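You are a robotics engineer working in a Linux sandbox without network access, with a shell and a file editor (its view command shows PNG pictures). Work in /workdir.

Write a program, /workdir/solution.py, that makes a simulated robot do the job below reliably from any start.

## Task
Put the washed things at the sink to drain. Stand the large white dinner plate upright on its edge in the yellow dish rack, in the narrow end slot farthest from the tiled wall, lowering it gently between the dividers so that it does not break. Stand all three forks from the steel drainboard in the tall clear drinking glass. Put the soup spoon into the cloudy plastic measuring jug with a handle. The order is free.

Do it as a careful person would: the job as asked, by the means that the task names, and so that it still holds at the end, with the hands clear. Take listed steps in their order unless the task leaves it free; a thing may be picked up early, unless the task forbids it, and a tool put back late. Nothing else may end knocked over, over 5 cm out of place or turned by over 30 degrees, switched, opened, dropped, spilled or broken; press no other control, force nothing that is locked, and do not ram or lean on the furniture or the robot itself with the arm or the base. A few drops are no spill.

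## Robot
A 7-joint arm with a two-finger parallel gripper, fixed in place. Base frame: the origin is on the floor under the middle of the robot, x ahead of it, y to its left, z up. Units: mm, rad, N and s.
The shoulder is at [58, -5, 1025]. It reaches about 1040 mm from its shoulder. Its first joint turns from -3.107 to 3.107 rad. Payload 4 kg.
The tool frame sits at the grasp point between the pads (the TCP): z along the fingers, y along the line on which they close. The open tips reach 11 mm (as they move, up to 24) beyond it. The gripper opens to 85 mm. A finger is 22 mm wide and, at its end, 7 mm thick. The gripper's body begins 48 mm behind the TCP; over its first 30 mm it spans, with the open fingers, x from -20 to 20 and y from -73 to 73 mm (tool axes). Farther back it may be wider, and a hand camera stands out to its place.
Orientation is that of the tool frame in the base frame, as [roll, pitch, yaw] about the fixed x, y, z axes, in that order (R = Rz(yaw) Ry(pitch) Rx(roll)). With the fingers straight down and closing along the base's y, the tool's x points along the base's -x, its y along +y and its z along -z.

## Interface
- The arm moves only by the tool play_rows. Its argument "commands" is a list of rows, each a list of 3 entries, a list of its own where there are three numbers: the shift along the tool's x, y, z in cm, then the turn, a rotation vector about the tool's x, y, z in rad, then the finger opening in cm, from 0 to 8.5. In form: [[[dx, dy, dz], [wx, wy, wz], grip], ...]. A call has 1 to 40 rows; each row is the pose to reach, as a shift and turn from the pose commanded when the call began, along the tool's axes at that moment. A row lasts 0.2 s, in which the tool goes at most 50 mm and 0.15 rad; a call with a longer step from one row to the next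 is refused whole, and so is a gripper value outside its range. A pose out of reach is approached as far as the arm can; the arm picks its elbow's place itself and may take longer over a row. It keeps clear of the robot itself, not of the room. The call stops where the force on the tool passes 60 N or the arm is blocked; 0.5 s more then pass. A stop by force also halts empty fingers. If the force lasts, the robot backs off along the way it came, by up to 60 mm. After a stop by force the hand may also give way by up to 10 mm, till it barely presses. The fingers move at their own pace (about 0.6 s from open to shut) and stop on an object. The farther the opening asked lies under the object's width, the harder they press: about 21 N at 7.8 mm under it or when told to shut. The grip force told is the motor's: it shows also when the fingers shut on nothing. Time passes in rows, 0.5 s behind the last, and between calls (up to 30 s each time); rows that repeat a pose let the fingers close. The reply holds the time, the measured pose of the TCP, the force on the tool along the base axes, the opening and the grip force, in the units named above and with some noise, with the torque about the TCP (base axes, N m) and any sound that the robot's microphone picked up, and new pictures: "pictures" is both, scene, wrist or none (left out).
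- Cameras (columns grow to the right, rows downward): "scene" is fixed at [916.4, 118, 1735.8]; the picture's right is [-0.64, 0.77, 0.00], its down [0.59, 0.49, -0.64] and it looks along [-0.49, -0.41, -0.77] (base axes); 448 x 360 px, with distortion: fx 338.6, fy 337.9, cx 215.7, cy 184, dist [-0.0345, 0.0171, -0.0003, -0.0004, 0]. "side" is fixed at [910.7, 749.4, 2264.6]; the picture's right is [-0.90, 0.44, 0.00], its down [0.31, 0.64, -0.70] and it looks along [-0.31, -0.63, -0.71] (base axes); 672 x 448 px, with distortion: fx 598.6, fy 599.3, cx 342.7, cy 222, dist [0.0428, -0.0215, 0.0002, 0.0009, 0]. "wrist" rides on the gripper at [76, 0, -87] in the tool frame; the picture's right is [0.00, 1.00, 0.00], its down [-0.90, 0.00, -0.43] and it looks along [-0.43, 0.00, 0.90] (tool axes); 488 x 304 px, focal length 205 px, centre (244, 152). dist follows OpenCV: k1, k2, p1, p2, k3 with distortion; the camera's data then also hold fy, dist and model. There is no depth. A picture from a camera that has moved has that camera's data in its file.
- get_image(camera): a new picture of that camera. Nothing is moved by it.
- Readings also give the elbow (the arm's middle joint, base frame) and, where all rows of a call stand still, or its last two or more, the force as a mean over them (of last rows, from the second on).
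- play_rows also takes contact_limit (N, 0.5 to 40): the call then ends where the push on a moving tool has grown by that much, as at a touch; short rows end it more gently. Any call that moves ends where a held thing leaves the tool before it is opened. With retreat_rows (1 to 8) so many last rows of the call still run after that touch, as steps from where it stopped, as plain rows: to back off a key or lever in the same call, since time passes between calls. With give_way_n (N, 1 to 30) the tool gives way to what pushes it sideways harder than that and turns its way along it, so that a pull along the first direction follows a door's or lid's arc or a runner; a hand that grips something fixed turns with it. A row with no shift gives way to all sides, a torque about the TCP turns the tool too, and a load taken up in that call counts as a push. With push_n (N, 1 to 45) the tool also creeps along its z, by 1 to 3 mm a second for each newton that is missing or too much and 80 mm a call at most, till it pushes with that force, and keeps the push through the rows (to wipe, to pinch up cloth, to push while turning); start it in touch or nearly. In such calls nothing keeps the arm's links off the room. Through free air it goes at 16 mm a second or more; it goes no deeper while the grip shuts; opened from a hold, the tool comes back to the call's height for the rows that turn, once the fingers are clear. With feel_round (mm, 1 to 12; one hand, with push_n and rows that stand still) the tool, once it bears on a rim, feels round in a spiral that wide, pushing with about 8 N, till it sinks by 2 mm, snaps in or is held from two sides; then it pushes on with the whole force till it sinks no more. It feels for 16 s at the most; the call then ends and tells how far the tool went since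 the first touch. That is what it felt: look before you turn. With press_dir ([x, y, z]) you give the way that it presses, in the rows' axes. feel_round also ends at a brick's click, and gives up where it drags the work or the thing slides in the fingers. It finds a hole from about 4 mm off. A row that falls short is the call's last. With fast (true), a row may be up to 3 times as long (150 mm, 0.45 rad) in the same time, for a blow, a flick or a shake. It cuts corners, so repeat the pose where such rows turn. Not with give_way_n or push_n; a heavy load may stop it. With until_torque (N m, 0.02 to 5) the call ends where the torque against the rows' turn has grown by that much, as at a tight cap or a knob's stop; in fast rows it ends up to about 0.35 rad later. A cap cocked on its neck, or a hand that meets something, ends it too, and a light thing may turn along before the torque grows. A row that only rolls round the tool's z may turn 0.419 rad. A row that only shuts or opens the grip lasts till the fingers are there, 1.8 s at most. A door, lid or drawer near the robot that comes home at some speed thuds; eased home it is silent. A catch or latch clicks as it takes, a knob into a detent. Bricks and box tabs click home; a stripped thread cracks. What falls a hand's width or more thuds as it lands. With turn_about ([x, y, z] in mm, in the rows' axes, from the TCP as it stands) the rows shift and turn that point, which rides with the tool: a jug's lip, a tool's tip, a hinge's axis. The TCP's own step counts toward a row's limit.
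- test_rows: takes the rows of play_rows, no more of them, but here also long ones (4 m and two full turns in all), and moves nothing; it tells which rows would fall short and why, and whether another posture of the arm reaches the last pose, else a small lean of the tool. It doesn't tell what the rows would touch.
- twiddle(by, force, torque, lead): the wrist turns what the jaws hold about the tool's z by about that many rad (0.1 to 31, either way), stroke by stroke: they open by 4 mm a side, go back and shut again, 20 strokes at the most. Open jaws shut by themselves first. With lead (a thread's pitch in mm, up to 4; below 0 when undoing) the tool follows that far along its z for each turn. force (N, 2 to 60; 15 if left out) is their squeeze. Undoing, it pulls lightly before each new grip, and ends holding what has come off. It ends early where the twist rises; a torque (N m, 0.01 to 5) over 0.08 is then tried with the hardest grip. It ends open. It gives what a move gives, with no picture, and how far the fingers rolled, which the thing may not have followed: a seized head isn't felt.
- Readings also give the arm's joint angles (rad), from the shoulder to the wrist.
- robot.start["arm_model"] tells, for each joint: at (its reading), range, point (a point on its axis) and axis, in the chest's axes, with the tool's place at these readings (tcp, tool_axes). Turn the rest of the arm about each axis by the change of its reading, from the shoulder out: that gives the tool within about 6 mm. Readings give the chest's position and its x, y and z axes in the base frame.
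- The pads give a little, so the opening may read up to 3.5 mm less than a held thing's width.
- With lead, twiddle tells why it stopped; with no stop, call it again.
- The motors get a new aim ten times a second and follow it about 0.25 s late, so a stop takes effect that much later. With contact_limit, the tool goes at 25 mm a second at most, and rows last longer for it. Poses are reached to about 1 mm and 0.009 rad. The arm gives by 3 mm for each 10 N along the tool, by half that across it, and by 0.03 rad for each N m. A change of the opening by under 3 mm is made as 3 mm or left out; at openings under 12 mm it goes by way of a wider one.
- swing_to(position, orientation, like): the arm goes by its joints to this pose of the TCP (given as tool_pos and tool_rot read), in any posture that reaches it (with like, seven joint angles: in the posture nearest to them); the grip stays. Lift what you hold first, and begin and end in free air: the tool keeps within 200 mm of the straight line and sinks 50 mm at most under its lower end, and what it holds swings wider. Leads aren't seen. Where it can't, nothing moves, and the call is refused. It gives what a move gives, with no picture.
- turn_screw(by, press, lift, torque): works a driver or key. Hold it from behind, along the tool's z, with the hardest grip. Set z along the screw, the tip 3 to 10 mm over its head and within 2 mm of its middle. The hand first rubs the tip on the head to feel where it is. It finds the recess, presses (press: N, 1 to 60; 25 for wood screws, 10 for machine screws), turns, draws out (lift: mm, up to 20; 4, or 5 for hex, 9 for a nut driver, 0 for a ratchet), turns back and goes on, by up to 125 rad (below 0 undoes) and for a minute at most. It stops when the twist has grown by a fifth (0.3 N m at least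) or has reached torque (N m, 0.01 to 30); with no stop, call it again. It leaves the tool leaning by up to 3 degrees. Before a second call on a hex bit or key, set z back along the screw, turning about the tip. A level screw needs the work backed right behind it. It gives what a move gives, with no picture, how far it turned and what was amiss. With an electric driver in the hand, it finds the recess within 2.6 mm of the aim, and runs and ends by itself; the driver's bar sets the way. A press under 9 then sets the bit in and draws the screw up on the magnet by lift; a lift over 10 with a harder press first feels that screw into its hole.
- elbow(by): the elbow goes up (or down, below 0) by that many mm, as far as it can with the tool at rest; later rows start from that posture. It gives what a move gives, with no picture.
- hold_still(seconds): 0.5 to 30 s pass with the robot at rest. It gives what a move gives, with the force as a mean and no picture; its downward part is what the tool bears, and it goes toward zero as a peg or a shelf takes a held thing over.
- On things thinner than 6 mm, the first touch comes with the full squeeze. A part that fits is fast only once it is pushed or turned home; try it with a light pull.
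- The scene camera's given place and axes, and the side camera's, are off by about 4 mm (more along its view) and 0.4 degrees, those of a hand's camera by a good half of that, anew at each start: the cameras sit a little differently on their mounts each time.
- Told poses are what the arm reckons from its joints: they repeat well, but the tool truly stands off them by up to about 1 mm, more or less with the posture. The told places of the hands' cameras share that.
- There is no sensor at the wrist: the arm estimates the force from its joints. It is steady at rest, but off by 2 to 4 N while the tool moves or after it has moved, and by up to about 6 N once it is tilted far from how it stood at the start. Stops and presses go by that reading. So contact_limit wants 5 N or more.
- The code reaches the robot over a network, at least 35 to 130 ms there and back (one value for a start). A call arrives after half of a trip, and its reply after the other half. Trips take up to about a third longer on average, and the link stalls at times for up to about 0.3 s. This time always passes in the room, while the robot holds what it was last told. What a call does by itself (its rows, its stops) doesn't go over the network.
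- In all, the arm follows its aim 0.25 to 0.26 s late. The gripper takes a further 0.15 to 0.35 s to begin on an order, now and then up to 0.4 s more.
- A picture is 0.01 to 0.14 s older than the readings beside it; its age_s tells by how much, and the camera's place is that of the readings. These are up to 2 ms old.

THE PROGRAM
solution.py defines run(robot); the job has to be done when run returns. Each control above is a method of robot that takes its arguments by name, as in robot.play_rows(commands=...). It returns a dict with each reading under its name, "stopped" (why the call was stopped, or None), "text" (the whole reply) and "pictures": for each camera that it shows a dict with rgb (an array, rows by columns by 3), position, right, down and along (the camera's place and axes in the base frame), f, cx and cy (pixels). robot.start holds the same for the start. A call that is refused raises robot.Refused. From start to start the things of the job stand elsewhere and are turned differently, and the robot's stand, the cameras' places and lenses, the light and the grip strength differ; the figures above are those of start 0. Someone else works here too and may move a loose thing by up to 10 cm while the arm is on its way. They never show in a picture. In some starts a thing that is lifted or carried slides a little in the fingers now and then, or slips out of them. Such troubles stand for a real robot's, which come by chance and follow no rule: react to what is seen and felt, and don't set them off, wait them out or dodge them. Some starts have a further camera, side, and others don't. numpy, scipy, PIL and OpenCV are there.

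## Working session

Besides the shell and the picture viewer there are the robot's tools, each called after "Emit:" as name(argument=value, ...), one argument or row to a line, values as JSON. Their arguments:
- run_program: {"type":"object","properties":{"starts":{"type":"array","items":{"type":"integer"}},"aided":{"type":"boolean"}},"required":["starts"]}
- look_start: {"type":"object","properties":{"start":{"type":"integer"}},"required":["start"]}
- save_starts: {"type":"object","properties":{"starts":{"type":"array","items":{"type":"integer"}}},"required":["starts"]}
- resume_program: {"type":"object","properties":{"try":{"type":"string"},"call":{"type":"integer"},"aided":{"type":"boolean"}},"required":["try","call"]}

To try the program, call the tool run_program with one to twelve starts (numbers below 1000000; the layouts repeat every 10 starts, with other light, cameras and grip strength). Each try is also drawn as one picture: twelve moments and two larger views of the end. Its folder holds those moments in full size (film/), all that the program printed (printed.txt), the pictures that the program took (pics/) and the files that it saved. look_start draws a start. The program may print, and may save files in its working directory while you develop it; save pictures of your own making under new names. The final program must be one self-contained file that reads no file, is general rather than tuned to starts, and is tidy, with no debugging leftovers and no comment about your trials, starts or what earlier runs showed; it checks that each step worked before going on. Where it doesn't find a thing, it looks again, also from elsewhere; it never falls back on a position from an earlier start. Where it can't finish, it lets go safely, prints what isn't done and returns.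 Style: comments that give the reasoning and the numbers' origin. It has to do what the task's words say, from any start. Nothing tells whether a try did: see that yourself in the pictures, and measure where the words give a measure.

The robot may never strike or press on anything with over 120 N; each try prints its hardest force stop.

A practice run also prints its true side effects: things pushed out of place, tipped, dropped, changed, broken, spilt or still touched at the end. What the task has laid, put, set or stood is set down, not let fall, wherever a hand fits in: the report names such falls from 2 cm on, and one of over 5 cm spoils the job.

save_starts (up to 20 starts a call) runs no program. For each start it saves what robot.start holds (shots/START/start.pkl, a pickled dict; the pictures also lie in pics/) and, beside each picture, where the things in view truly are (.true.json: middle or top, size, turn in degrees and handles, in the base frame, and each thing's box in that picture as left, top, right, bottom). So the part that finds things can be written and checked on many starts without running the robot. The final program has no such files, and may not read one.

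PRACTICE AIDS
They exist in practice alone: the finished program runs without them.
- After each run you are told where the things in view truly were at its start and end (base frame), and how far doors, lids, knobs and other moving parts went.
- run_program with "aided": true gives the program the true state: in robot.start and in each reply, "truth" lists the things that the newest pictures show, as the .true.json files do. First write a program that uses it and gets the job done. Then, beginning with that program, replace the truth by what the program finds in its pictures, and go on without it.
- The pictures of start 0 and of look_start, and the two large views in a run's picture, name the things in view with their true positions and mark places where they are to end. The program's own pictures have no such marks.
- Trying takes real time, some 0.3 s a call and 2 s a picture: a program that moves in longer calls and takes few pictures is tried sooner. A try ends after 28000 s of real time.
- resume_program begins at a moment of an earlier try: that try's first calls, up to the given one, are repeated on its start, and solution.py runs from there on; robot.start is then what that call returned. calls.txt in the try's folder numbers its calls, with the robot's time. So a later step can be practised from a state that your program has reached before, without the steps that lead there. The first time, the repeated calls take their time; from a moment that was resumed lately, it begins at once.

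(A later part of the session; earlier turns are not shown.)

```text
  [48] t48 take gap 28.56521739130435 at [ 533. -127.  200.]
  [50] t50 take gap 28.56521739130435 at [ 533. -127.   51.]
  [52] t52 take/feel_board STOP touch F [0, 0, 0] z 24.6 gap 28.56521739130435
  [54] t52 take gap 28.56521739130435 at [ 533. -127.   26.]
  [57] t56 check_seat gap 15.043592058992044 at [ 533. -127.  200.] held fork true-believed [ 0.1 -0.  -0.6] tilt 0 foot 0.0
  [60] t58 stow/peer gap 15.043592058992044 at [373.  -5. 235.] held fork true-believed [ 0.1 -0.  -0.6] tilt 0 foot 0.0
  [64] t64 stow/check_seat gap 15.043592058992044 at [345. -34. 388.] held fork true-believed [ 0.1  0.  -0.6] tilt 0 foot 0.0
  [66] t66 stow gap 15.043592058992044 at [346. -34. 325.] held fork true-believed [ 0.1  0.  -0.6] tilt 0 foot 0.0
  [68] t67 stow gap 15.043592058992044 at [349. -30. 238.] held fork true-believed [ 0.1  0.  -0.6] tilt 0 foot 0.0
  [71] t71 stow gap 15.043592058992044 at [350. -29. 176.] held fork true-believed [ 0.1  0.  -0.6] tilt 0 foot 0.0
  [74] t73 stow gap 30.0 at [315. -64. 246.]
        NEW fork [357. -22. 111.] yaw -135 tilt 0 z [ 0. 15.]
  [80] t79 shift_piece/take gap 22.008695652173913 at [556. -13. 200.]
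  [82] t80 shift_piece/take gap 22.008695652173913 at [552.  35.  51.]
  [84] t82 shift_piece/take/feel_board STOP touch F [0, 0, 0] z 25.3 gap 22.008695652173913
  [86] t82 shift_piece/take gap 22.008695652173913 at [552.  35.  26.]
  [102] t107 take gap 28.56521739130435 at [ 268. -141.  200.]
        NEW fork [ 471. -170.    8.] yaw -8 tilt 0 z [ 0. 15.]
  [104] t109 take gap 28.56521739130435 at [ 401. -160.   50.]
  [106] t111 take/feel_board STOP touch F [0, 0, 0] z 24.0 gap 28.56521739130435
  [108] t111 take gap 28.56521739130435 at [ 401. -160.   25.]
  [111] t116 check_seat gap 15.88835158163109 at [ 267. -141.  200.] held fork true-believed [ 0.7 -0.  -0.8] tilt 0 foot 0.0
  [114] t117 stow/peer gap 15.88835158163109 at [281.   3. 290.] held fork true-believed [ 0.7  0.  -0.8] tilt 0 foot 0.0
  [118] t123 stow/check_seat gap 15.88835158163109 at [346. -33. 395.] held fork true-believed [ 0.7  0.  -0.8] tilt 0 foot 0.0
  [120] t125 stow gap 15.88835158163109 at [346. -33. 332.] held fork true-believed [ 0.7  0.  -0.8] tilt 0 foot 0.0
  [122] t126 stow gap 15.88835158163109 at [350. -29. 245.] held fork true-believed [ 0.7  0.  -0.8] tilt 0 foot 0.0
  [125] t129 stow gap 15.88835158163109 at [351. -28. 187.] held fork true-believed [ 0.7  0.  -0.8] tilt 0 foot 0.0
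  [128] t132 stow gap 30.0 at [316. -63. 257.]
        NEW fork [357. -23. 115.] yaw -135 tilt 0 z [ 0. 15.]
  [133] t137 shift_piece/take gap 22.008695652173913 at [568. -59. 200.]
  [135] t139 shift_piece/take gap 22.008695652173913 at [604. -57.  53.]
  [137] t141 shift_piece/take/feel_board STOP touch F [0, 0, 0] z 26.7 gap 22.008695652173913
  [139] t141 shift_piece/take gap 22.008695652173913 at [604. -57.  28.]
  [151] t161 take gap 28.56521739130435 at [ 274. -182.  200.]
        NEW fork [459. -93.   8.] yaw 26 tilt 0 z [ 0. 15.]
  [153] t163 take gap 28.56521739130435 at [ 396. -124.   50.]
  [155] t165 take/feel_board STOP touch F [0, 0, 0] z 24.0 gap 28.56521739130435
  [157] t165 take gap 28.56521739130435 at [ 396. -124.   25.]
  [160] t169 check_seat gap 15.888351581631111 at [ 274. -183.  200.] held fork true-believed [ 0.7 -0.  -0.8] tilt 0 foot 0.0
  [163] t172 stow/peer gap 15.888351581631111 at [298. -37. 287.] held fork true-believed [ 0.7  0.  -0.8] tilt 0 foot 0.0
  [167] t176 stow/check_seat gap 15.888351581631111 at [346. -33. 395.] held fork true-believed [ 0.7 -0.  -0.8] tilt 0 foot 0.0
  [169] t178 stow gap 15.888351581631111 at [346. -33. 332.] held fork true-believed [ 0.7 -0.  -0.8] tilt 0 foot 0.0
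  [171] t179 stow gap 15.888351581631111 at [350. -29. 245.] held fork true-believed [ 0.7  0.  -0.8] tilt 0 foot 0.0
  [174] t183 stow gap 15.888351581631111 at [351. -28. 191.] held fork true-believed [ 0.7  0.  -0.8] tilt 0 foot 0.0
  [177] t185 stow gap 30.0 at [316. -63. 261.]
        NEW fork [357. -23. 119.] yaw -135 tilt 0 z [ 0. 15.]
  [182] t191 survey gap 85.0 at [  65. -103.  312.]
  [184] t192 survey gap 85.0 at [ 291. -148.  286.]
  [187] t195 survey gap 85.0 at [ 501. -109.  284.]
  [190] t198 survey gap 85.0 at [463.  38. 276.]
  [192] t200 survey gap 85.0 at [297. -11. 253.]
  [199] t211 rack_plate gap 26.0 at [ -15. -116.  232.]
  [201] t213 rack_plate gap 26.0 at [ -15. -116.  122.]
  [203] t216 rack_plate gap 26.0 at [ 16. -95.  97.]
  [207] t218 rack_plate/check_seat gap 5 at [ 16. -95. 152.] held plate true-believed [ 0.  12.2 -6.7] tilt 2 foot 76.0
  [210] t231 rack_plate/check_seat gap 5 at [   0. -159.  364.] held plate true-believed [ 0.  12.2 -6.7] tilt 2 foot 76.0
  [212] t232 rack_plate gap 5 at [   0. -158.  354.] held plate true-believed [ 0.  12.2 -6.7] tilt 2 foot 76.0
  [223] t243 rack_plate gap 5 at [   0. -158.  244.] held plate true-believed [ 0.  12.2 -6.7] tilt 2 foot 76.0
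  [228] t245 rack_plate gap 50.0 at [   0. -190.  306.]
        NEW plate [   0. -166.  130.] yaw -174 tilt 2 z [ 76. 114.]
  [232] t247 rack_plate/peer gap 85.0 at [ -21. -235.  220.]
END t 246.70056338478992 calls 232 cpu 9
real	0m9.699s
user	0m9.413s
sys	0m0.225s
```

Emit:
run_program(
  starts=[20,21,22,23,24,25],
  aided=true,
)

```text
start 20: the program ran to its end; ended at 677 s after 374 calls; force stops 0; side effects: none; picture: runs/008_start20/film.png
truly, at the start (base frame, mm): dinner plate middle [594.0, -283.0, 945.0], turned -135.0 degrees; dish rack's front slot top [580.0, -116.0, 861.0], turned -135.0 degrees; fork middle [322.0, -639.0, 857.0], turned 140.0 degrees; tall glass middle [422.0, -462.0, 925.0], turned 105.0 degrees; fork middle [214.0, -610.0, 857.0], turned 138.0 degrees; fork middle [266.0, -466.0, 857.0], turned 48.0 degrees; soup spoon middle [219.0, -425.0, 857.0], turned -135.0 degrees; measuring jug middle [515.0, -620.0, 915.0], turned -65.0 degrees
truly, at the end (base frame, mm): dinner plate middle [605.0, -121.0, 979.0], turned 71.0 degrees; dish rack's front slot top [580.0, -116.0, 861.0], turned -135.0 degrees; fork middle [422.0, -468.0, 955.0], turned 83.0 degrees; tall glass middle [422.0, -462.0, 925.0], turned 104.0 degrees; fork middle [219.0, -604.0, 857.0], turned 144.0 degrees; fork middle [422.0, -477.0, 956.0], turned 83.0 degrees; soup spoon middle [511.0, -597.0, 941.0], turned 151.0 degrees; measuring jug middle [528.0, -628.0, 915.0], turned -85.0 degrees; dish rack middle [691.0, -226.0, 900.0], turned -135.0 degrees
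truly, parts that move: spray gun lever turns from 0 (shut) to 11 (open) degrees: -0 at the start, -0 to -0 on the way, -0 at the end; mixer tap lever turns from 0 (shut) to 48 (open) degrees: 0 at the start, 0 to 0 on the way, 0 at the end; dishwasher hood turns from 0 (shut) to 56 (open) degrees: -0 at the start, -0 to -0 on the way, -0 at the end; hood casing slides from 0 (shut) to 420 (open) mm: -0 at the start, -0 to 0.2 on the way, -0 at the end
t [ 304. -196.  286.]
  [276] t501 survey gap 85.0 at [  77. -161.  308.]
  [280] t508 shift_piece/take gap 21.8 at [562. -63. 200.]
  [282] t514 shift_piece/take gap 21.8 at [597. -58.  53.]
  [284] t518 shift_piece/take/feel_board STOP stopped in row 9: the force on the tool changed by as much as was aske F [-1.0, -3.0, -0.5] z 28.0 gap 21.8
  [286] t519 shift_piece/take gap 21.8 at [598. -57.  29.]
Trying again, because the fingers have not closed on the fork's handle.
  [293] t536 survey gap 84.6 at [297.  52. 270.]
  [295] t538 survey gap 84.6 at [431.  46. 279.]
  [297] t541 survey gap 84.6 at [ 499. -147.  295.]
  [299] t544 survey gap 84.6 at [ 315. -174.  294.]
  [301] t546 survey gap 84.6 at [  91. -174.  325.]
  [305] t553 shift_piece/take gap 22.2 at [562. -65. 200.]
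  [307] t560 shift_piece/take gap 22.2 at [597. -58.  53.]
  [309] t564 shift_piece/take/feel_board STOP stopped in row 10: the force on the tool changed by as much as was ask F [-1.6, -1.4, 0.3] z 27.9 gap 22.2
  [311] t565 shift_piece/take gap 22.2 at [597. -58.  29.]
Trying again, because the fingers have not closed on the fork's handle.
  [318] t581 survey gap 85.0 at [271.  48. 258.]
  [320] t584 survey gap 85.0 at [463.  43. 279.]
  [323] t588 survey gap 85.0 at [ 497. -145.  288.]
  [326] t592 survey gap 85.0 at [ 308. -201.  277.]
  [328] t596 survey gap 85.0 at [  96. -154.  322.]
  [331] t598 survey gap 85.0 at [  80. -163.  308.]
  [333] t600 survey gap 85.0 at [ 290. -179.  274.]
  [336] t604 survey gap 85.0 at [ 514. -122.  286.]
  [338] t608 survey gap 85.0 at [439.  49. 262.]
  [340] t610 survey gap 85.0 at [273.  51. 271.]
  [347] t627 rack_plate gap 25.7 at [ -15. -117.  232.]
  [349] t632 rack_plate gap 25.7 at [ -15. -116.  122.]
  [351] t636 rack_plate gap 25.7 at [ 15. -94.  99.]
  [355] t641 rack_plate/check_seat gap 5.1 at [ 16. -95. 152.] held plate true-believed [-0.3 -2.9 -0. ] tilt 7 foot 99.0
  [358] t655 rack_plate/check_seat gap 5.1 at [  -1. -159.  365.] held plate true-believed [-2.3 -3.6  4.2] tilt 90 foot 78.0
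  [360] t656 rack_plate gap 5.1 at [  -0. -158.  354.] held plate true-believed [-2.  -3.1  3.7] tilt 90 foot 67.0
  [365] t666 rack_plate gap 5.1 at [  -1. -158.  256.] held plate true-believed [-2.3 -2.4  3.5] tilt 90 foot -31.0
  [370] t672 rack_plate gap 49.9 at [  -0. -191.  318.]
        NEW plate [ -14. -134.  129.] yaw -154 tilt 75 z [-36. 293.]
  [374] t676 rack_plate/peer gap 85.0 at [ -46. -238.  203.]
END t 676.5 calls 374 cpu 20

start 21: the program ran to its end; ended at 438 s after 228 calls; force stops 0; side effects: yellow rack is still touched; picture: runs/008_start21/film.png
truly, at the start (base frame, mm): dinner plate middle [523.0, -283.0, 945.0], turned -135.0 degrees; dish rack's front slot top [510.0, -116.0, 861.0], turned -135.0 degrees; fork middle [341.0, -670.0, 857.0], turned 142.0 degrees; tall glass middle [329.0, -343.0, 925.0], turned -131.0 degrees; fork middle [371.0, -501.0, 857.0], turned -174.0 degrees; fork middle [151.0, -618.0, 857.0], turned -34.0 degrees; soup spoon middle [204.0, -419.0, 857.0], turned -120.0 degrees; measuring jug middle [555.0, -626.0, 915.0], turned 69.0 degrees; dish rack middle [620.0, -226.0, 900.0], turned -135.0 degrees
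truly, at the end (base frame, mm): dinner plate middle [523.0, -283.0, 945.0], turned -135.0 degrees; dish rack's front slot top [510.0, -116.0, 861.0], turned -135.0 degrees; fork middle [329.0, -350.0, 956.0], turned 89.0 degrees; tall glass middle [329.0, -343.0, 925.0], turned -131.0 degrees; fork middle [329.0, -358.0, 956.0], turned 89.0 degrees; fork middle [330.0, -340.0, 956.0], turned 89.0 degrees; soup spoon middle [628.0, -609.0, 857.0], turned -127.0 degrees; measuring jug middle [551.0, -617.0, 915.0], turned 64.0 degrees; dish rack middle [620.0, -226.0, 900.0], turned -135.0 degrees; mixer tap lever middle [886.0, -246.0, 1072.0], turned to 0.0 degrees (shut 0.0, open 48.0); crumpled cloth middle [899.0, -331.0, 886.0], turned -115.0 degrees; spray gun lever middle [828.0, -257.0, 1258.0], turned to -0.0 degrees (shut 0.0, open 11.0); spray gun middle [861.0, -251.0, 1282.0], turned -135.0 degrees
truly, parts that move: spray gun lever turns from 0 (shut) to 11 (open) degrees: -0 at the start, -0 to -0 on the way, -0 at the end; mixer tap lever turns from 0 (shut) to 48 (open) degrees: 0 at the start, 0 to 0 on the way, 0 at the end; hood casing slides from 0 (shut) to 420 (open) mm: -0 at the start, -0 to -0 on the way, -0 at the end; dishwasher hood turns from 0 (shut) to 56 (open) degrees: -0 at the start, -0 to -0 on the way, -0 at the end
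z 26.6 gap 22.4
  [170] t327 shift_piece/take gap 22.4 at [606. -63.  28.]
  [182] t357 take gap 29.0 at [479. -90. 200.]
        NEW fork [455. -24.   7.] yaw 104 tilt 0 z [ 0. 15.]
  [184] t364 take gap 29.0 at [472. -92.  50.]
  [186] t368 take/feel_board STOP stopped in row 8: the force on the tool changed by as much as was aske F [-1.5, 1.6, 2.1] z 24.5 gap 29.0
  [188] t369 take gap 29.0 at [473. -93.  26.]
  [191] t374 check_seat gap 15.7 at [472. -93. 200.] held fork true-believed [ 0.4 -0.   0.2] tilt 0 foot 173.0
  [195] t381 stow/peer gap 15.7 at [ 329. -218.  247.] held fork true-believed [-0.4  0.1 -0.3] tilt 26 foot 150.0
  [198] t386 stow/check_seat gap 15.7 at [ 277. -134.  394.] held fork true-believed [-0.8  0.2  0.5] tilt 88 foot 225.0
  [200] t389 stow gap 15.7 at [ 279. -133.  332.] held fork true-believed [-0.7  0.3  0.1] tilt 87 foot 162.0
  [202] t393 stow gap 15.7 at [ 281. -130.  245.] held fork true-believed [-0.2  0.1 -1.5] tilt 83 foot 75.0
  [205] t399 stow gap 15.7 at [ 283. -129.  192.] held fork true-believed [ 0.2  0.  -0.7] tilt 81 foot 21.0
  [208] t402 stow gap 30.4 at [ 248. -164.  262.]
        NEW fork [ 293. -118.  106.] yaw -136 tilt 82 z [  7. 204.]
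        NEW fork [ 286. -124.  106.] yaw -136 tilt 83 z [  7. 204.]
  [213] t411 survey gap 85.0 at [ 210. -160.  306.]
  [215] t413 survey gap 85.0 at [ 372. -227.  294.]
  [217] t416 survey gap 85.0 at [ 541. -238.  256.]
  [219] t419 survey gap 85.0 at [528. -18. 265.]
  [221] t421 survey gap 85.0 at [352.  14. 275.]
  [225] t428 rack_plate gap 25.5 at [-36. -75. 231.]
  [227] t434 rack_plate gap 25.5 at [-35. -75. 122.]
  [228] t438 rack_plate STOP stopped in row 17: the force on the tool changed by as much as was ask F [1.2, -1.7, -1.1] z 100.5 gap 25.5
Traceback (most recent call last):
  File "solution.py", line 1107, in run
    JOB[0]=Job(robot); JOB[0].work()
                       ~~~~~~~~~~~^^
  File "solution.py", line 1035, in work
    self.rack_plate()
    ~~~~~~~~~~~~~~~^^
  File "solution.py", line 964, in rack_plate
    self.move(way[2], step=3, contact_limit=8)
    ~~~~~~~~~^^^^^^^^^^^^^^^^^^^^^^^^^^^^^^^^^
  File "solution.py", line 742, in move
    raise Trouble(f"a move ended early ({self.arm.reply['stopped'] or 'out of reach'})")
<run_path>.Trouble: a move ended early (stopped in row 17: the force on the tool changed by as much as was asked; the commanded pose now lies on the row's line, as far along as the tool got)

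END t 437.8 calls 228 cpu 22

start 22: the program ran to its end; ended at 611 s after 297 calls; force stops 0; side effects: none; picture: runs/008_start22/film.png
truly, at the start (base frame, mm): dinner plate middle [558.0, -248.0, 945.0], turned -135.0 degrees; dish rack's front slot top [545.0, -80.0, 861.0], turned -135.0 degrees; fork middle [472.0, -601.0, 857.0], turned -79.0 degrees; tall glass middle [332.0, -283.0, 925.0], turned 122.0 degrees; fork middle [254.0, -450.0, 857.0], turned 41.0 degrees; fork middle [154.0, -555.0, 857.0], turned -48.0 degrees; soup spoon middle [183.0, -390.0, 857.0], turned -135.0 degrees; measuring jug middle [638.0, -575.0, 915.0], turned 134.0 degrees
truly, at the end (base frame, mm): dinner plate middle [553.0, -88.0, 986.0], turned 49.0 degrees; dish rack's front slot top [545.0, -80.0, 861.0], turned -135.0 degrees; fork middle [348.0, -286.0, 956.0], turned -177.0 degrees; tall glass middle [333.0, -284.0, 925.0], turned 122.0 degrees; fork middle [339.0, -285.0, 955.0], turned 178.0 degrees; fork middle [154.0, -555.0, 857.0], turned -48.0 degrees; soup spoon middle [376.0, -537.0, 857.0], turned -111.0 degrees; measuring jug middle [638.0, -575.0, 915.0], turned 134.0 degrees; dish rack middle [655.0, -191.0, 900.0], turned -135.0 degrees
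truly, parts that move: spray gun lever turns from 0 (shut) to 11 (open) degrees: -0 at the start, -0 to -0 on the way, -0 at the end; mixer tap lever turns from 0 (shut) to 48 (open) degrees: 0 at the start, 0 to 0 on the way, 0 at the end; dishwasher hood turns from 0 (shut) to 56 (open) degrees: -0 at the start, -0 to -0 on the way, -0 at the end
1.3, -1.7] z 24.1 gap 26.4
  [200] t426 shift_piece/take gap 26.4 at [473.  40.  25.]
  [211] t453 shift_piece/take gap 22.8 at [467.  49. 200.]
        NEW spoon [474.  51.   7.] yaw 8 tilt 0 z [ 0. 15.]
  [213] t460 shift_piece/take gap 22.8 at [466.  50.  49.]
  [215] t464 shift_piece/take/feel_board STOP stopped in row 10: the force on the tool changed by as much as was ask F [-1.6, -0.1, 0.5] z 24.5 gap 22.8
  [217] t465 shift_piece/take gap 22.8 at [466.  49.  26.]
  [219] t467 shift_piece/take STOP stopped in row 5: the held thing left the tool; the commanded pose is  F [-1.0, -1.1, -1.2] z 74.7 gap 0.0
Trying again, because the spoon has slipped out of the fingers.
  [224] t478 survey gap 85.2 at [302.  69. 275.]
        NEW spoon [469.  50.   7.] yaw 8 tilt 0 z [ 0. 15.]
  [226] t480 survey gap 85.2 at [443.  43. 278.]
  [228] t482 survey gap 85.2 at [ 498. -139.  286.]
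  [230] t485 survey gap 85.2 at [ 284. -170.  264.]
  [232] t487 survey gap 85.2 at [  52. -147.  297.]
  [236] t496 shift_piece/take gap 22.8 at [461.  49. 200.]
  [238] t503 shift_piece/take gap 22.8 at [461.  49.  49.]
  [240] t507 shift_piece/take/feel_board STOP stopped in row 10: the force on the tool changed by as much as was ask F [-1.1, -0.6, 0.6] z 24.6 gap 22.8
  [242] t508 shift_piece/take gap 22.8 at [461.  49.  25.]
  [253] t535 survey gap 84.8 at [308.  40. 252.]
        NEW spoon [443.  48.   7.] yaw 24 tilt 0 z [ 0. 15.]
  [255] t537 survey gap 84.8 at [467.  40. 263.]
  [257] t539 survey gap 84.8 at [ 480. -157.  290.]
  [259] t542 survey gap 84.8 at [ 327. -195.  282.]
  [261] t544 survey gap 84.8 at [  76. -137.  305.]
  [266] t553 rack_plate gap 26.4 at [ -13. -117.  232.]
  [268] t558 rack_plate gap 26.4 at [ -13. -116.  122.]
  [270] t562 rack_plate gap 26.4 at [ 17. -95.  99.]
  [274] t567 rack_plate/check_seat gap 5.2 at [ 17. -95. 152.] held plate true-believed [-0.7 -4.9  0.6] tilt 7 foot 97.0
  [277] t581 rack_plate/check_seat gap 5.2 at [  -0. -160.  365.] held plate true-believed [-1.8 -2.7  0.9] tilt 90 foot 80.0
  [279] t582 rack_plate gap 5.2 at [  -0. -158.  354.] held plate true-believed [-2.  -2.4  0.8] tilt 91 foot 69.0
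  [288] t598 rack_plate gap 5.2 at [   0. -157.  250.] held plate true-believed [-1.4 -2.5  0.4] tilt 90 foot -34.0
  [293] t605 rack_plate gap 50.0 at [  -0. -190.  310.]
        NEW plate [  -0. -144.  136.] yaw -176 tilt 87 z [-36. 308.]
  [297] t611 rack_plate/peer gap 85.2 at [ -18. -242.  186.]
END t 610.7 calls 297 cpu 52

start 23: the program ran to its end; ended at 371 s after 209 calls; force stops 0; side effects: yellow rack is still touched; picture: runs/008_start23/film.png
truly, at the start (base frame, mm): dinner plate middle [487.0, -248.0, 945.0], turned -135.0 degrees; dish rack's front slot top [474.0, -81.0, 861.0], turned -135.0 degrees; fork middle [215.0, -659.0, 857.0], turned -77.0 degrees; tall glass middle [212.0, -254.0, 925.0], turned -37.0 degrees; fork middle [203.0, -483.0, 857.0], turned -135.0 degrees; fork middle [220.0, -372.0, 857.0], turned -134.0 degrees; soup spoon middle [92.0, -377.0, 857.0], turned -127.0 degrees; measuring jug middle [350.0, -428.0, 915.0], turned 45.0 degrees; dish rack middle [585.0, -191.0, 900.0], turned -135.0 degrees
truly, at the end (base frame, mm): dinner plate middle [487.0, -248.0, 945.0], turned -135.0 degrees; dish rack's front slot top [474.0, -81.0, 861.0], turned -135.0 degrees; fork middle [228.0, -257.0, 956.0], turned 165.0 degrees; tall glass middle [213.0, -255.0, 925.0], turned -36.0 degrees; fork middle [210.0, -254.0, 956.0], turned 171.0 degrees; fork middle [221.0, -253.0, 956.0], turned 166.0 degrees; soup spoon middle [337.0, -451.0, 942.0], turned 165.0 degrees; measuring jug middle [363.0, -432.0, 915.0], turned 61.0 degrees; dish rack middle [585.0, -191.0, 900.0], turned -135.0 degrees; mixer tap lever middle [850.0, -210.0, 1072.0], turned to 0.0 degrees (shut 0.0, open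 48.0); spray gun lever middle [792.0, -222.0, 1258.0], turned to -0.0 degrees (shut 0.0, open 11.0); spray gun middle [826.0, -216.0, 1282.0], turned -135.0 degrees
truly, parts that move: spray gun lever turns from 0 (shut) to 11 (open) degrees: -0 at the start, -0 to -0 on the way, -0 at the end; mixer tap lever turns from 0 (shut) to 48 (open) degrees: 0 at the start, 0 to 0 on the way, 0 at the end; dishwasher hood turns from 0 (shut) to 56 (open) degrees: -0 at the start, -0 to -0 on the way, -0 at the end; hood casing slides from 0 (shut) to 420 (open) mm: -0 at the start, -0 to -0 on the way, -0 at the end
ke/feel_board STOP stopped in row 9: the force on the tool changed by as much as was aske F [-1.5, 0.2, 1.4] z 26.1 gap 28.4
  [167] t309 take gap 28.4 at [ 475. -126.   27.]
  [170] t314 check_seat gap 15.6 at [ 475. -126.  200.] held fork true-believed [0.2 0.4 0.7] tilt 0 foot 173.0
  [173] t318 stow/peer gap 15.6 at [ 324. -203.  270.] held fork true-believed [ 0.4 -0.3 -0.2] tilt 47 foot 155.0
  [174] stow REFUSED it found no way there; nothing moved
  [177] t322 stow/check_seat gap 15.6 at [ 320. -231.  392.] held fork true-believed [ 0.4 -1.2  0.6] tilt 88 foot 225.0
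  [179] t325 stow gap 15.6 at [ 319. -230.  328.] held fork true-believed [ 0.1 -0.8  0.2] tilt 87 foot 161.0
  [181] t329 stow gap 15.6 at [ 316. -227.  242.] held fork true-believed [ 1.1 -1.   0.1] tilt 84 foot 74.0
  [184] t335 stow gap 15.6 at [ 313. -225.  188.] held fork true-believed [ 1.7 -0.2 -1. ] tilt 81 foot 20.0
  [187] t339 stow gap 30.4 at [ 350. -260.  258.]
        NEW fork [ 298. -205.  106.] yaw -60 tilt 83 z [  7. 205.]
        NEW fork [ 309. -220.  106.] yaw -54 tilt 82 z [  7. 205.]
        NEW fork [ 301. -213.  106.] yaw -59 tilt 82 z [  7. 204.]
  [191] survey REFUSED it found no way there; nothing moved
  [193] t346 survey gap 85.2 at [ 128. -176.  307.]
  [194] survey REFUSED it found no way there; nothing moved
  [196] t349 survey gap 85.2 at [ 323. -209.  268.]
  [198] t352 survey gap 85.2 at [ 492. -126.  287.]
  [200] t354 survey gap 85.2 at [464.  37. 268.]
  [202] t356 survey gap 85.2 at [283.  28. 270.]
  [206] t362 rack_plate gap 26.4 at [-36. -75. 232.]
  [208] t367 rack_plate gap 26.4 at [-36. -75. 121.]
  [209] t371 rack_plate STOP stopped in row 17: the force on the tool changed by as much as was ask F [-2.0, 0.7, 2.7] z 101.2 gap 26.4
Traceback (most recent call last):
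  File "solution.py", line 1107, in run
    JOB[0]=Job(robot); JOB[0].work()
                       ~~~~~~~~~~~^^
  File "solution.py", line 1035, in work
    self.rack_plate()
    ~~~~~~~~~~~~~~~^^
  File "solution.py", line 964, in rack_plate
    self.move(way[2], step=3, contact_limit=8)
    ~~~~~~~~~^^^^^^^^^^^^^^^^^^^^^^^^^^^^^^^^^
  File "solution.py", line 742, in move
    raise Trouble(f"a move ended early ({self.arm.reply['stopped'] or 'out of reach'})")
<run_path>.Trouble: a move ended early (stopped in row 17: the force on the tool changed by as much as was asked; the commanded pose now lies on the row's line, as far along as the tool got)

END t 371.2 calls 209 cpu 15

start 24: the program ran to its end; ended at 371 s after 203 calls; force stops 0; side effects: none; picture: runs/008_start24/film.png
truly, at the start (base frame, mm): dinner plate middle [594.0, -212.0, 945.0], turned -135.0 degrees; dish rack's front slot top [580.0, -45.0, 861.0], turned -135.0 degrees; fork middle [325.0, -616.0, 857.0], turned -105.0 degrees; tall glass middle [418.0, -330.0, 925.0], turned -173.0 degrees; fork middle [409.0, -469.0, 857.0], turned 122.0 degrees; fork middle [175.0, -446.0, 857.0], turned -123.0 degrees; soup spoon middle [283.0, -247.0, 857.0], turned 41.0 degrees; measuring jug middle [616.0, -529.0, 915.0], turned -145.0 degrees; dish rack middle [691.0, -155.0, 900.0], turned -135.0 degrees; spray gun lever middle [898.0, -187.0, 1258.0], turned to -0.0 degrees (shut 0.0, open 11.0)
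truly, at the end (base frame, mm): dinner plate middle [592.0, -64.0, 979.0], turned 63.0 degrees; dish rack's front slot top [580.0, -45.0, 861.0], turned -135.0 degrees; fork middle [433.0, -333.0, 956.0], turned 164.0 degrees; tall glass middle [418.0, -330.0, 925.0], turned -174.0 degrees; fork middle [415.0, -329.0, 956.0], turned 165.0 degrees; fork middle [425.0, -331.0, 956.0], turned 165.0 degrees; soup spoon middle [645.0, -518.0, 941.0], turned 122.0 degrees; measuring jug middle [621.0, -541.0, 915.0], turned -161.0 degrees; dish rack middle [691.0, -155.0, 900.0], turned -135.0 degrees
truly, parts that move: spray gun lever turns from 0 (shut) to 11 (open) degrees: -0 at the start, -0 to -0 on the way, -0 at the end; mixer tap lever turns from 0 (shut) to 48 (open) degrees: 0 at the start, 0 to 0 on the way, 0 at the end
rce on the tool changed by as much as was ask F [0.1, 0.8, 0.9] z 24.3 gap 22.4
  [114] t206 shift_piece/take gap 22.4 at [423.  32.  25.]
  [130] t249 take gap 28.8 at [445.  44. 200.]
        NEW fork [516.  34.   7.] yaw -8 tilt 0 z [ 0. 15.]
  [132] t256 take gap 28.8 at [446.  44.  50.]
  [134] t260 take/feel_board STOP stopped in row 9: the force on the tool changed by as much as was aske F [-0.5, -0.6, 0.7] z 25.0 gap 28.8
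  [136] t261 take gap 28.8 at [446.  44.  26.]
  [139] t266 check_seat gap 15.7 at [446.  43. 200.] held fork true-believed [ 0.1  0.5 -0.5] tilt 0 foot 173.0
  [142] t270 stow/peer gap 15.7 at [ 250. -149.  248.] held fork true-believed [-0.2  0.1 -0.6] tilt 23 foot 158.0
  [145] t275 stow/check_seat gap 15.7 at [323. -82. 395.] held fork true-believed [-0.8 -0.3 -0.4] tilt 88 foot 225.0
  [147] t277 stow gap 15.7 at [323. -81. 331.] held fork true-believed [-0.7 -0.1 -0.2] tilt 87 foot 161.0
  [149] t281 stow gap 15.7 at [322. -78. 245.] held fork true-believed [ 0.   0.3 -0.7] tilt 83 foot 74.0
  [152] t287 stow gap 15.7 at [320. -75. 192.] held fork true-believed [ 0.9 -0.1 -1.9] tilt 81 foot 21.0
  [155] t291 stow gap 30.4 at [ 345. -119.  261.]
        NEW fork [308. -56. 106.] yaw -61 tilt 83 z [  7. 204.]
        NEW fork [317. -71. 106.] yaw -60 tilt 83 z [  7. 205.]
        NEW fork [312. -63. 106.] yaw -60 tilt 82 z [  7. 204.]
  [159] t297 survey gap 85.1 at [ 109. -150.  320.]
  [161] t299 survey gap 85.1 at [ 288. -200.  263.]
  [164] t303 survey gap 85.1 at [ 498. -160.  297.]
  [166] t305 survey gap 85.1 at [482.  32. 276.]
  [168] t307 survey gap 85.1 at [290. -10. 269.]
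  [172] t314 rack_plate gap 25.9 at [ -15. -117.  232.]
  [174] t320 rack_plate gap 25.9 at [ -15. -116.  122.]
  [176] t323 rack_plate gap 25.6 at [ 15. -94.  99.]
  [180] t328 rack_plate/check_seat gap 5.1 at [ 15. -95. 152.] held plate true-believed [-1.1 -3.7  0.1] tilt 7 foot 97.0
  [183] t342 rack_plate/check_seat gap 5.1 at [  -1. -159.  364.] held plate true-believed [-1.6 -3.4  0.7] tilt 90 foot 80.0
  [185] t343 rack_plate gap 5.1 at [  -0. -157.  354.] held plate true-believed [-1.9 -2.8 -0.1] tilt 90 foot 70.0
  [194] t359 rack_plate gap 5.1 at [  -0. -158.  250.] held plate true-believed [-1.3 -2.5 -0.1] tilt 90 foot -34.0
  [199] t366 rack_plate gap 49.9 at [  -0. -190.  310.]
        NEW plate [   5. -134.  129.] yaw -162 tilt 74 z [-41. 298.]
  [203] t371 rack_plate/peer gap 85.1 at [ -25. -232.  211.]
END t 371.0 calls 203 cpu 12

start 25: the program ran to its end; ended at 111 s after 66 calls; force stops 0; side effects: wet spoon is still touched; picture: runs/008_start25/film.png
truly, at the start (base frame, mm): dinner plate middle [523.0, -283.0, 945.0], turned -135.0 degrees; dish rack's front slot top [510.0, -116.0, 861.0], turned -135.0 degrees; fork middle [284.0, -565.0, 857.0], turned -135.0 degrees; tall glass middle [329.0, -395.0, 925.0], turned -160.0 degrees; fork middle [238.0, -519.0, 857.0], turned -135.0 degrees; fork middle [73.0, -576.0, 857.0], turned 154.0 degrees; soup spoon middle [148.0, -425.0, 857.0], turned -135.0 degrees; measuring jug middle [305.0, -699.0, 915.0], turned 72.0 degrees; dish rack middle [620.0, -226.0, 900.0], turned -135.0 degrees
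truly, at the end (base frame, mm): dinner plate middle [523.0, -283.0, 945.0], turned -135.0 degrees; dish rack's front slot top [510.0, -116.0, 861.0], turned -135.0 degrees; fork middle [339.0, -396.0, 954.0], turned 178.0 degrees; tall glass middle [329.0, -395.0, 925.0], turned -160.0 degrees; fork middle [238.0, -519.0, 857.0], turned -135.0 degrees; fork middle [73.0, -576.0, 857.0], turned 154.0 degrees; soup spoon middle [299.0, -732.0, 1075.0], turned 105.0 degrees; measuring jug middle [305.0, -699.0, 915.0], turned 72.0 degrees; dishwasher hood middle [-117.0, -839.0, 1088.0], turned to -0.0 degrees (shut 0.0, open 56.0); hood casing middle [-133.0, -823.0, 1208.0], slid to -0.0 (shut 0.0, open 420.0)
truly, parts that move: spray gun lever turns from 0 (shut) to 11 (open) degrees: -0 at the start, -0 to -0 on the way, -0 at the end; mixer tap lever turns from 0 (shut) to 48 (open) degrees: 0 at the start, 0 to 0 on the way, 0 at the end; hood casing slides from 0 (shut) to 420 (open) mm: -0 at the start, -0 to -0 on the way, -0 at the end; dishwasher hood turns from 0 (shut) to 56 (open) degrees: -0 at the start, -0 to -0 on the way, -0 at the end
z [  0. 150.]
        NEW jug [557. 112.  65.] yaw -153 tilt 0 z [  0. 130.]
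        NEW plate [109. -28.  95.] yaw 0 tilt 2 z [ 76. 114.]
  [5] t5 survey gap 85.1 at [ 318. -156.  282.]
  [7] t8 survey gap 85.1 at [ 491. -118.  284.]
  [9] t10 survey gap 85.1 at [461.  63. 279.]
  [11] t12 survey gap 85.1 at [280.  65. 272.]
  [14] t18 take gap 29.1 at [410.   2. 200.]
  [16] t25 take gap 29.1 at [410.   2.  51.]
  [18] t29 take/feel_board STOP stopped in row 10: the force on the tool changed by as much as was ask F [1.5, 0.0, -0.1] z 25.7 gap 29.1
  [20] t30 take gap 29.1 at [410.   2.  27.]
  [23] t36 check_seat gap 15.7 at [410.   2. 200.] held fork true-believed [-0.6  0.3  0.2] tilt 0 foot 173.0
  [26] t41 stow/peer gap 15.7 at [332. -60. 271.] held fork true-believed [-1.  -0.1  0.3] tilt 44 foot 155.0
  [29] t46 stow/check_seat gap 15.7 at [337. -98. 392.] held fork true-believed [-0.5 -0.3  0.7] tilt 88 foot 225.0
  [31] t49 stow gap 15.7 at [336. -97. 328.] held fork true-believed [-0.4  0.   0.2] tilt 87 foot 161.0
  [33] t54 stow gap 15.7 at [333. -95. 242.] held fork true-believed [-0.7  0.2  0.7] tilt 84 foot 74.0
  [36] t60 stow gap 15.7 at [331. -92. 180.] held fork true-believed [-1.   0.2  0.7] tilt 83 foot 12.0
  [39] t64 stow gap 30.5 at [ 367. -128.  250.]
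        NEW fork [319. -79. 104.] yaw -47 tilt 77 z [  6. 202.]
  [44] t72 take gap 30.5 at [ 410. -193.  200.]
  [46] t79 take gap 30.5 at [ 411. -193.   50.]
  [48] t83 take/feel_board STOP stopped in row 8: the force on the tool changed by as much as was aske F [1.2, -0.8, 0.8] z 25.8 gap 25.2
  [50] t84 take gap 29.1 at [ 410. -193.   26.]
  [53] t89 check_seat gap 16.5 at [ 410. -194.  199.] held spoon true-believed [-0.2  0.5  0.5] tilt 0 foot 173.0
  [57] t95 stow/peer gap 16.5 at [483. 138. 238.] held spoon true-believed [-0.8  0.1  0.6] tilt 32 foot 198.0
  [60] stow REFUSED it found no way there; nothing moved
  [63] t106 stow/check_seat gap 16.5 at [579. 117. 386.] held spoon true-believed [-0.5  0.5  0.7] tilt 86 foot 224.0
  [65] t109 stow gap 16.5 at [579. 121. 302.] held spoon true-believed [-0.7  0.7  0.6] tilt 84 foot 141.0
  [66] t111 stow STOP stopped in row 2: the force on the tool changed by as much as was aske F [2.9, 1.2, -1.5] z 290.4 gap 16.5
Trying again, because a move ended early (stopped in row 2: the force on the tool changed by as much as was asked; the commanded pose now lies on the row's line, as far along as the tool got).
END t 110.7 calls 66 cpu 4
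```

```bash
cd /workdir; f(){ grep -v "survey gap" runs/$1/printed.txt | sed 's/stopped in row/row/; s/the force on the tool changed by as much as was aske\?/touch/' | cut -c1-150; }; echo ---20; f 008_start20 | grep -v "take gap\|stow gap\|feel_board" | head -50; echo ---21; f 008_start21 | head -52
```

```text
---20
        NEW fork [552.  32.   7.] yaw -85 tilt 0 z [ 0. 15.]
        NEW fork [608. -65.   7.] yaw -87 tilt 0 z [ 0. 15.]
        NEW fork [ 470. -130.    7.] yaw -177 tilt 0 z [ 0. 15.]
        NEW spoon [ 474. -192.    7.] yaw 0 tilt 0 z [ 0. 15.]
        NEW glass [356. -23.  75.] yaw -120 tilt 0 z [  0. 150.]
        NEW jug [402. 155.  65.] yaw 70 tilt 0 z [  0. 130.]
        NEW plate [108. -28.  95.] yaw 0 tilt 2 z [ 76. 114.]
  [23] t36 check_seat gap 16.0 at [ 268. -193.  200.] held spoon true-believed [ 0.6  0.1 -0.1] tilt 1 foot 174.0
  [26] t41 stow/peer gap 16.0 at [369. 125. 277.] held spoon true-believed [-0.9  1.5  1.5] tilt 51 foot 165.0
  [29] t45 stow/check_seat gap 16.0 at [395. 123. 392.] held spoon true-believed [0.8 1.6 2.5] tilt 85 foot 221.0
        NEW jug [396. 154.  65.] yaw 54 tilt 0 z [  0. 130.]
        NEW jug [399. 170.  65.] yaw 50 tilt 0 z [  0. 130.]
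        NEW spoon [389. 136.  91.] yaw -74 tilt 74 z [ -4. 187.]
  [56] t97 take STOP row 6: the held thing left the tool; the commanded pose is  F [-1.4, -1.2, -0.4] z 93.2 gap 0.0
Trying again, because the fork has slipped out of the fingers.
        NEW fork [ 477. -128.    7.] yaw -178 tilt 0 z [ 0. 15.]
  [81] t136 check_seat gap 16.0 at [ 541. -127.  199.] held fork true-believed [-0.4  0.6  1.9] tilt 0 foot 172.0
  [84] t141 stow/peer gap 15.6 at [344.  22. 259.] held fork true-believed [-3.9  0.4  4.6] tilt 39 foot 151.0
  [87] t146 stow/check_seat gap 15.6 at [345. -34. 387.] held fork true-believed [-5.4  1.9  3.8] tilt 92 foot 228.0
        NEW fork [367. -12. 106.] yaw -140 tilt 83 z [  7. 204.]
        NEW fork [499.  78.   7.] yaw -87 tilt 0 z [ 0. 15.]
Trying again, because the fork is no longer where it was.
        NEW fork [ 448. -112.    7.] yaw 40 tilt 0 z [ 0. 15.]
  [154] t287 check_seat gap 15.6 at [ 290. -246.  199.] held fork true-believed [ 0.1 -1.3 -0.3] tilt 0 foot 173.0
  [157] t290 stow/peer gap 15.6 at [209. -35. 219.] held fork true-believed [-0.9 -1.1  0.2] tilt 13 foot 188.0
  [161] t300 stow/check_seat gap 15.6 at [346. -34. 396.] held fork true-believed [-0.6  1.5  0.8] tilt 88 foot 225.0
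        NEW fork [361. -18. 105.] yaw -142 tilt 80 z [  7. 203.]
Trying again, because the fingers have not closed on the fork's handle.
  [185] t344 withdraw STOP row 8: touch F [1.0, 0.8, -3.1] z 139.1 gap 30.0
Trying again, because the fingers have not closed on the fork's handle.
  [213] t396 withdraw STOP row 8: touch F [1.3, -1.7, -3.0] z 142.4 gap 30.4
        NEW fork [605. -65.   7.] yaw -85 tilt 0 z [ 0. 15.]
Trying again, because the fingers have not closed on the fork's handle.
  [238] t439 withdraw STOP row 8: touch F [-1.3, -1.5, -1.6] z 143.7 gap 30.4
Trying again, because the fingers have not closed on the fork's handle.
        NEW fork [602. -65.   7.] yaw -82 tilt 0 z [ 0. 15.]
Trying again, because the fingers have not closed on the fork's handle.
Trying again, because the fingers have not closed on the fork's handle.
  [347] t627 rack_plate gap 25.7 at [ -15. -117.  232.]
  [349] t632 rack_plate gap 25.7 at [ -15. -116.  122.]
  [351] t636 rack_plate gap 25.7 at [ 15. -94.  99.]
  [355] t641 rack_plate/check_seat gap 5.1 at [ 16. -95. 152.] held plate true-believed [-0.3 -2.9 -0. ] tilt 7 foot 99.0
  [358] t655 rack_plate/check_seat gap 5.1 at [  -1. -159.  365.] held plate true-believed [-2.3 -3.6  4.2] tilt 90 foot 78.0
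  [360] t656 rack_plate gap 5.1 at [  -0. -158.  354.] held plate true-believed [-2.  -3.1  3.7] tilt 90 foot 67.0
  [365] t666 rack_plate gap 5.1 at [  -1. -158.  256.] held plate true-believed [-2.3 -2.4  3.5] tilt 90 foot -31.0
  [370] t672 rack_plate gap 49.9 at [  -0. -191.  318.]
        NEW plate [ -14. -134.  129.] yaw -154 tilt 75 z [-36. 293.]
  [374] t676 rack_plate/peer gap 85.0 at [ -46. -238.  203.]
END t 676.5 calls 374 cpu 20
---21
        NEW fork [511. 117.   7.] yaw -83 tilt 0 z [ 0. 15.]
        NEW fork [371.  18.   7.] yaw -39 tilt 0 z [ 0. 15.]
        NEW fork [609. -54.   7.] yaw 101 tilt 0 z [ 0. 15.]
        NEW spoon [ 431. -158.    7.] yaw 15 tilt 0 z [ 0. 15.]
        NEW glass [ 288. -123.   75.] yaw 4 tilt 0 z [  0. 150.]
        NEW jug [329. 237.  65.] yaw -156 tilt 0 z [  0. 130.]
        NEW plate [109. -28.  95.] yaw 0 tilt 2 z [ 76. 114.]
  [14] t19 shift_piece/take gap 22.0 at [365.  23. 200.]
  [16] t26 shift_piece/take gap 22.0 at [364.  23.  49.]
  [18] t30 shift_piece/take/feel_board STOP row 10: touch F [-0.8, 0.7, 0.5] z 23.5 gap 22.4
  [20] t32 shift_piece/take gap 22.0 at [364.  24.  24.]
  [34] t68 take gap 28.7 at [371. -22. 200.]
        NEW fork [351.  45.   7.] yaw 106 tilt 0 z [ 0. 15.]
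  [36] t75 take gap 28.7 at [370. -23.  50.]
  [38] t80 take/feel_board STOP row 10: touch F [-0.9, 0.4, 0.3] z 24.6 gap 28.7
  [40] t81 take gap 28.7 at [369. -23.  25.]
  [43] t86 check_seat gap 15.7 at [370. -23. 200.] held fork true-believed [0.4 0.8 0.1] tilt 0 foot 174.0
  [45] t91 stow/peer gap 15.7 at [ 296. -142.  275.] held fork true-believed [-0.6  1.  -0.4] tilt 58 foot 164.0
  [46] stow REFUSED it found no way there; nothing moved
  [49] t96 stow/check_seat gap 15.7 at [ 277. -133.  395.] held fork true-believed [-0.9  0.4  0.3] tilt 88 foot 225.0
  [51] t99 stow gap 15.7 at [ 279. -133.  331.] held fork true-believed [-0.7  0.8  0.2] tilt 87 foot 161.0
  [53] t103 stow gap 15.7 at [ 282. -130.  245.] held fork true-believed [-0.1  0.4 -0.1] tilt 84 foot 75.0
  [56] t109 stow gap 15.7 at [ 284. -128.  182.] held fork true-believed [-0.9  1.2 -0.6] tilt 83 foot 12.0
  [59] t113 stow gap 30.4 at [ 248. -164.  252.]
        NEW fork [ 295. -114.  105.] yaw -132 tilt 79 z [  7. 203.]
  [65] t127 shift_piece/take gap 23.1 at [ 423. -160.  199.]
  [67] t134 shift_piece/take gap 23.1 at [ 423. -160.   49.]
        NEW spoon [ 487. -170.    7.] yaw 11 tilt 0 z [ 0. 15.]
Trying again, because the spoon is no longer where it was.
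  [84] t161 take gap 28.7 at [ 388. -190.  200.]
  [86] t168 take gap 28.7 at [ 424. -183.   50.]
  [88] t172 take/feel_board STOP row 9: touch F [0.1, 0.0, 0.2] z 25.1 gap 28.7
  [90] t173 take gap 28.7 at [ 425. -183.   26.]
  [93] t178 check_seat gap 16.1 at [ 388. -190.  200.] held spoon true-believed [ 0.7 -1.   0.3] tilt 0 foot 174.0
  [96] t182 stow/peer gap 16.1 at [312. 236. 217.] held spoon true-believed [-4.2 -0.3  5. ] tilt 43 foot 168.0
  [99] t188 stow/check_seat gap 16.1 at [358. 241. 386.] held spoon true-believed [-4.7  0.7  5.8] tilt 91 foot 228.0
  [101] t190 stow gap 16.1 at [357. 243. 302.] held spoon true-believed [-5.2  1.   5.7] tilt 89 foot 143.0
  [103] t194 stow gap 16.1 at [351. 253. 224.] held spoon true-believed [-5.2 -1.2  5.3] tilt 83 foot 63.0
        NEW jug [323. 231.  65.] yaw -156 tilt 0 z [  0. 130.]
  [106] t200 stow gap 16.1 at [348. 258. 167.] held spoon true-believed [-5.4 -0.9  6.2] tilt 80 foot 6.0
        NEW jug [326. 228.  65.] yaw -161 tilt 0 z [  0. 130.]
  [109] t204 stow gap 29.7 at [373. 215. 237.]
        NEW spoon [265. 276.   7.] yaw 8 tilt 179 z [-2. 17.]
  [113] t211 shift_piece/take gap 21.7 at [516.  72. 200.]
  [115] t218 shift_piece/take gap 21.7 at [511. 119.  51.]
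  [117] t222 shift_piece/take/feel_board STOP row 11: touch F [-0.9, 0.8, 0.8] z 25.6 gap 21.7
  [119] t223 shift_piece/take gap 21.7 at [511. 119.  27.]
  [134] t264 take gap 29.0 at [ 516. -187.  200.]
        NEW fork [ 497. -125.    7.] yaw 107 tilt 0 z [ 0. 15.]
  [136] t271 take gap 28.7 at [ 517. -193.   50.]
  [138] t275 take/feel_board STOP row 9: touch F [-1.6, 0.7, 1.5] z 24.6 gap 28.7
  [140] t276 take gap 28.7 at [ 518. -193.   26.]
```

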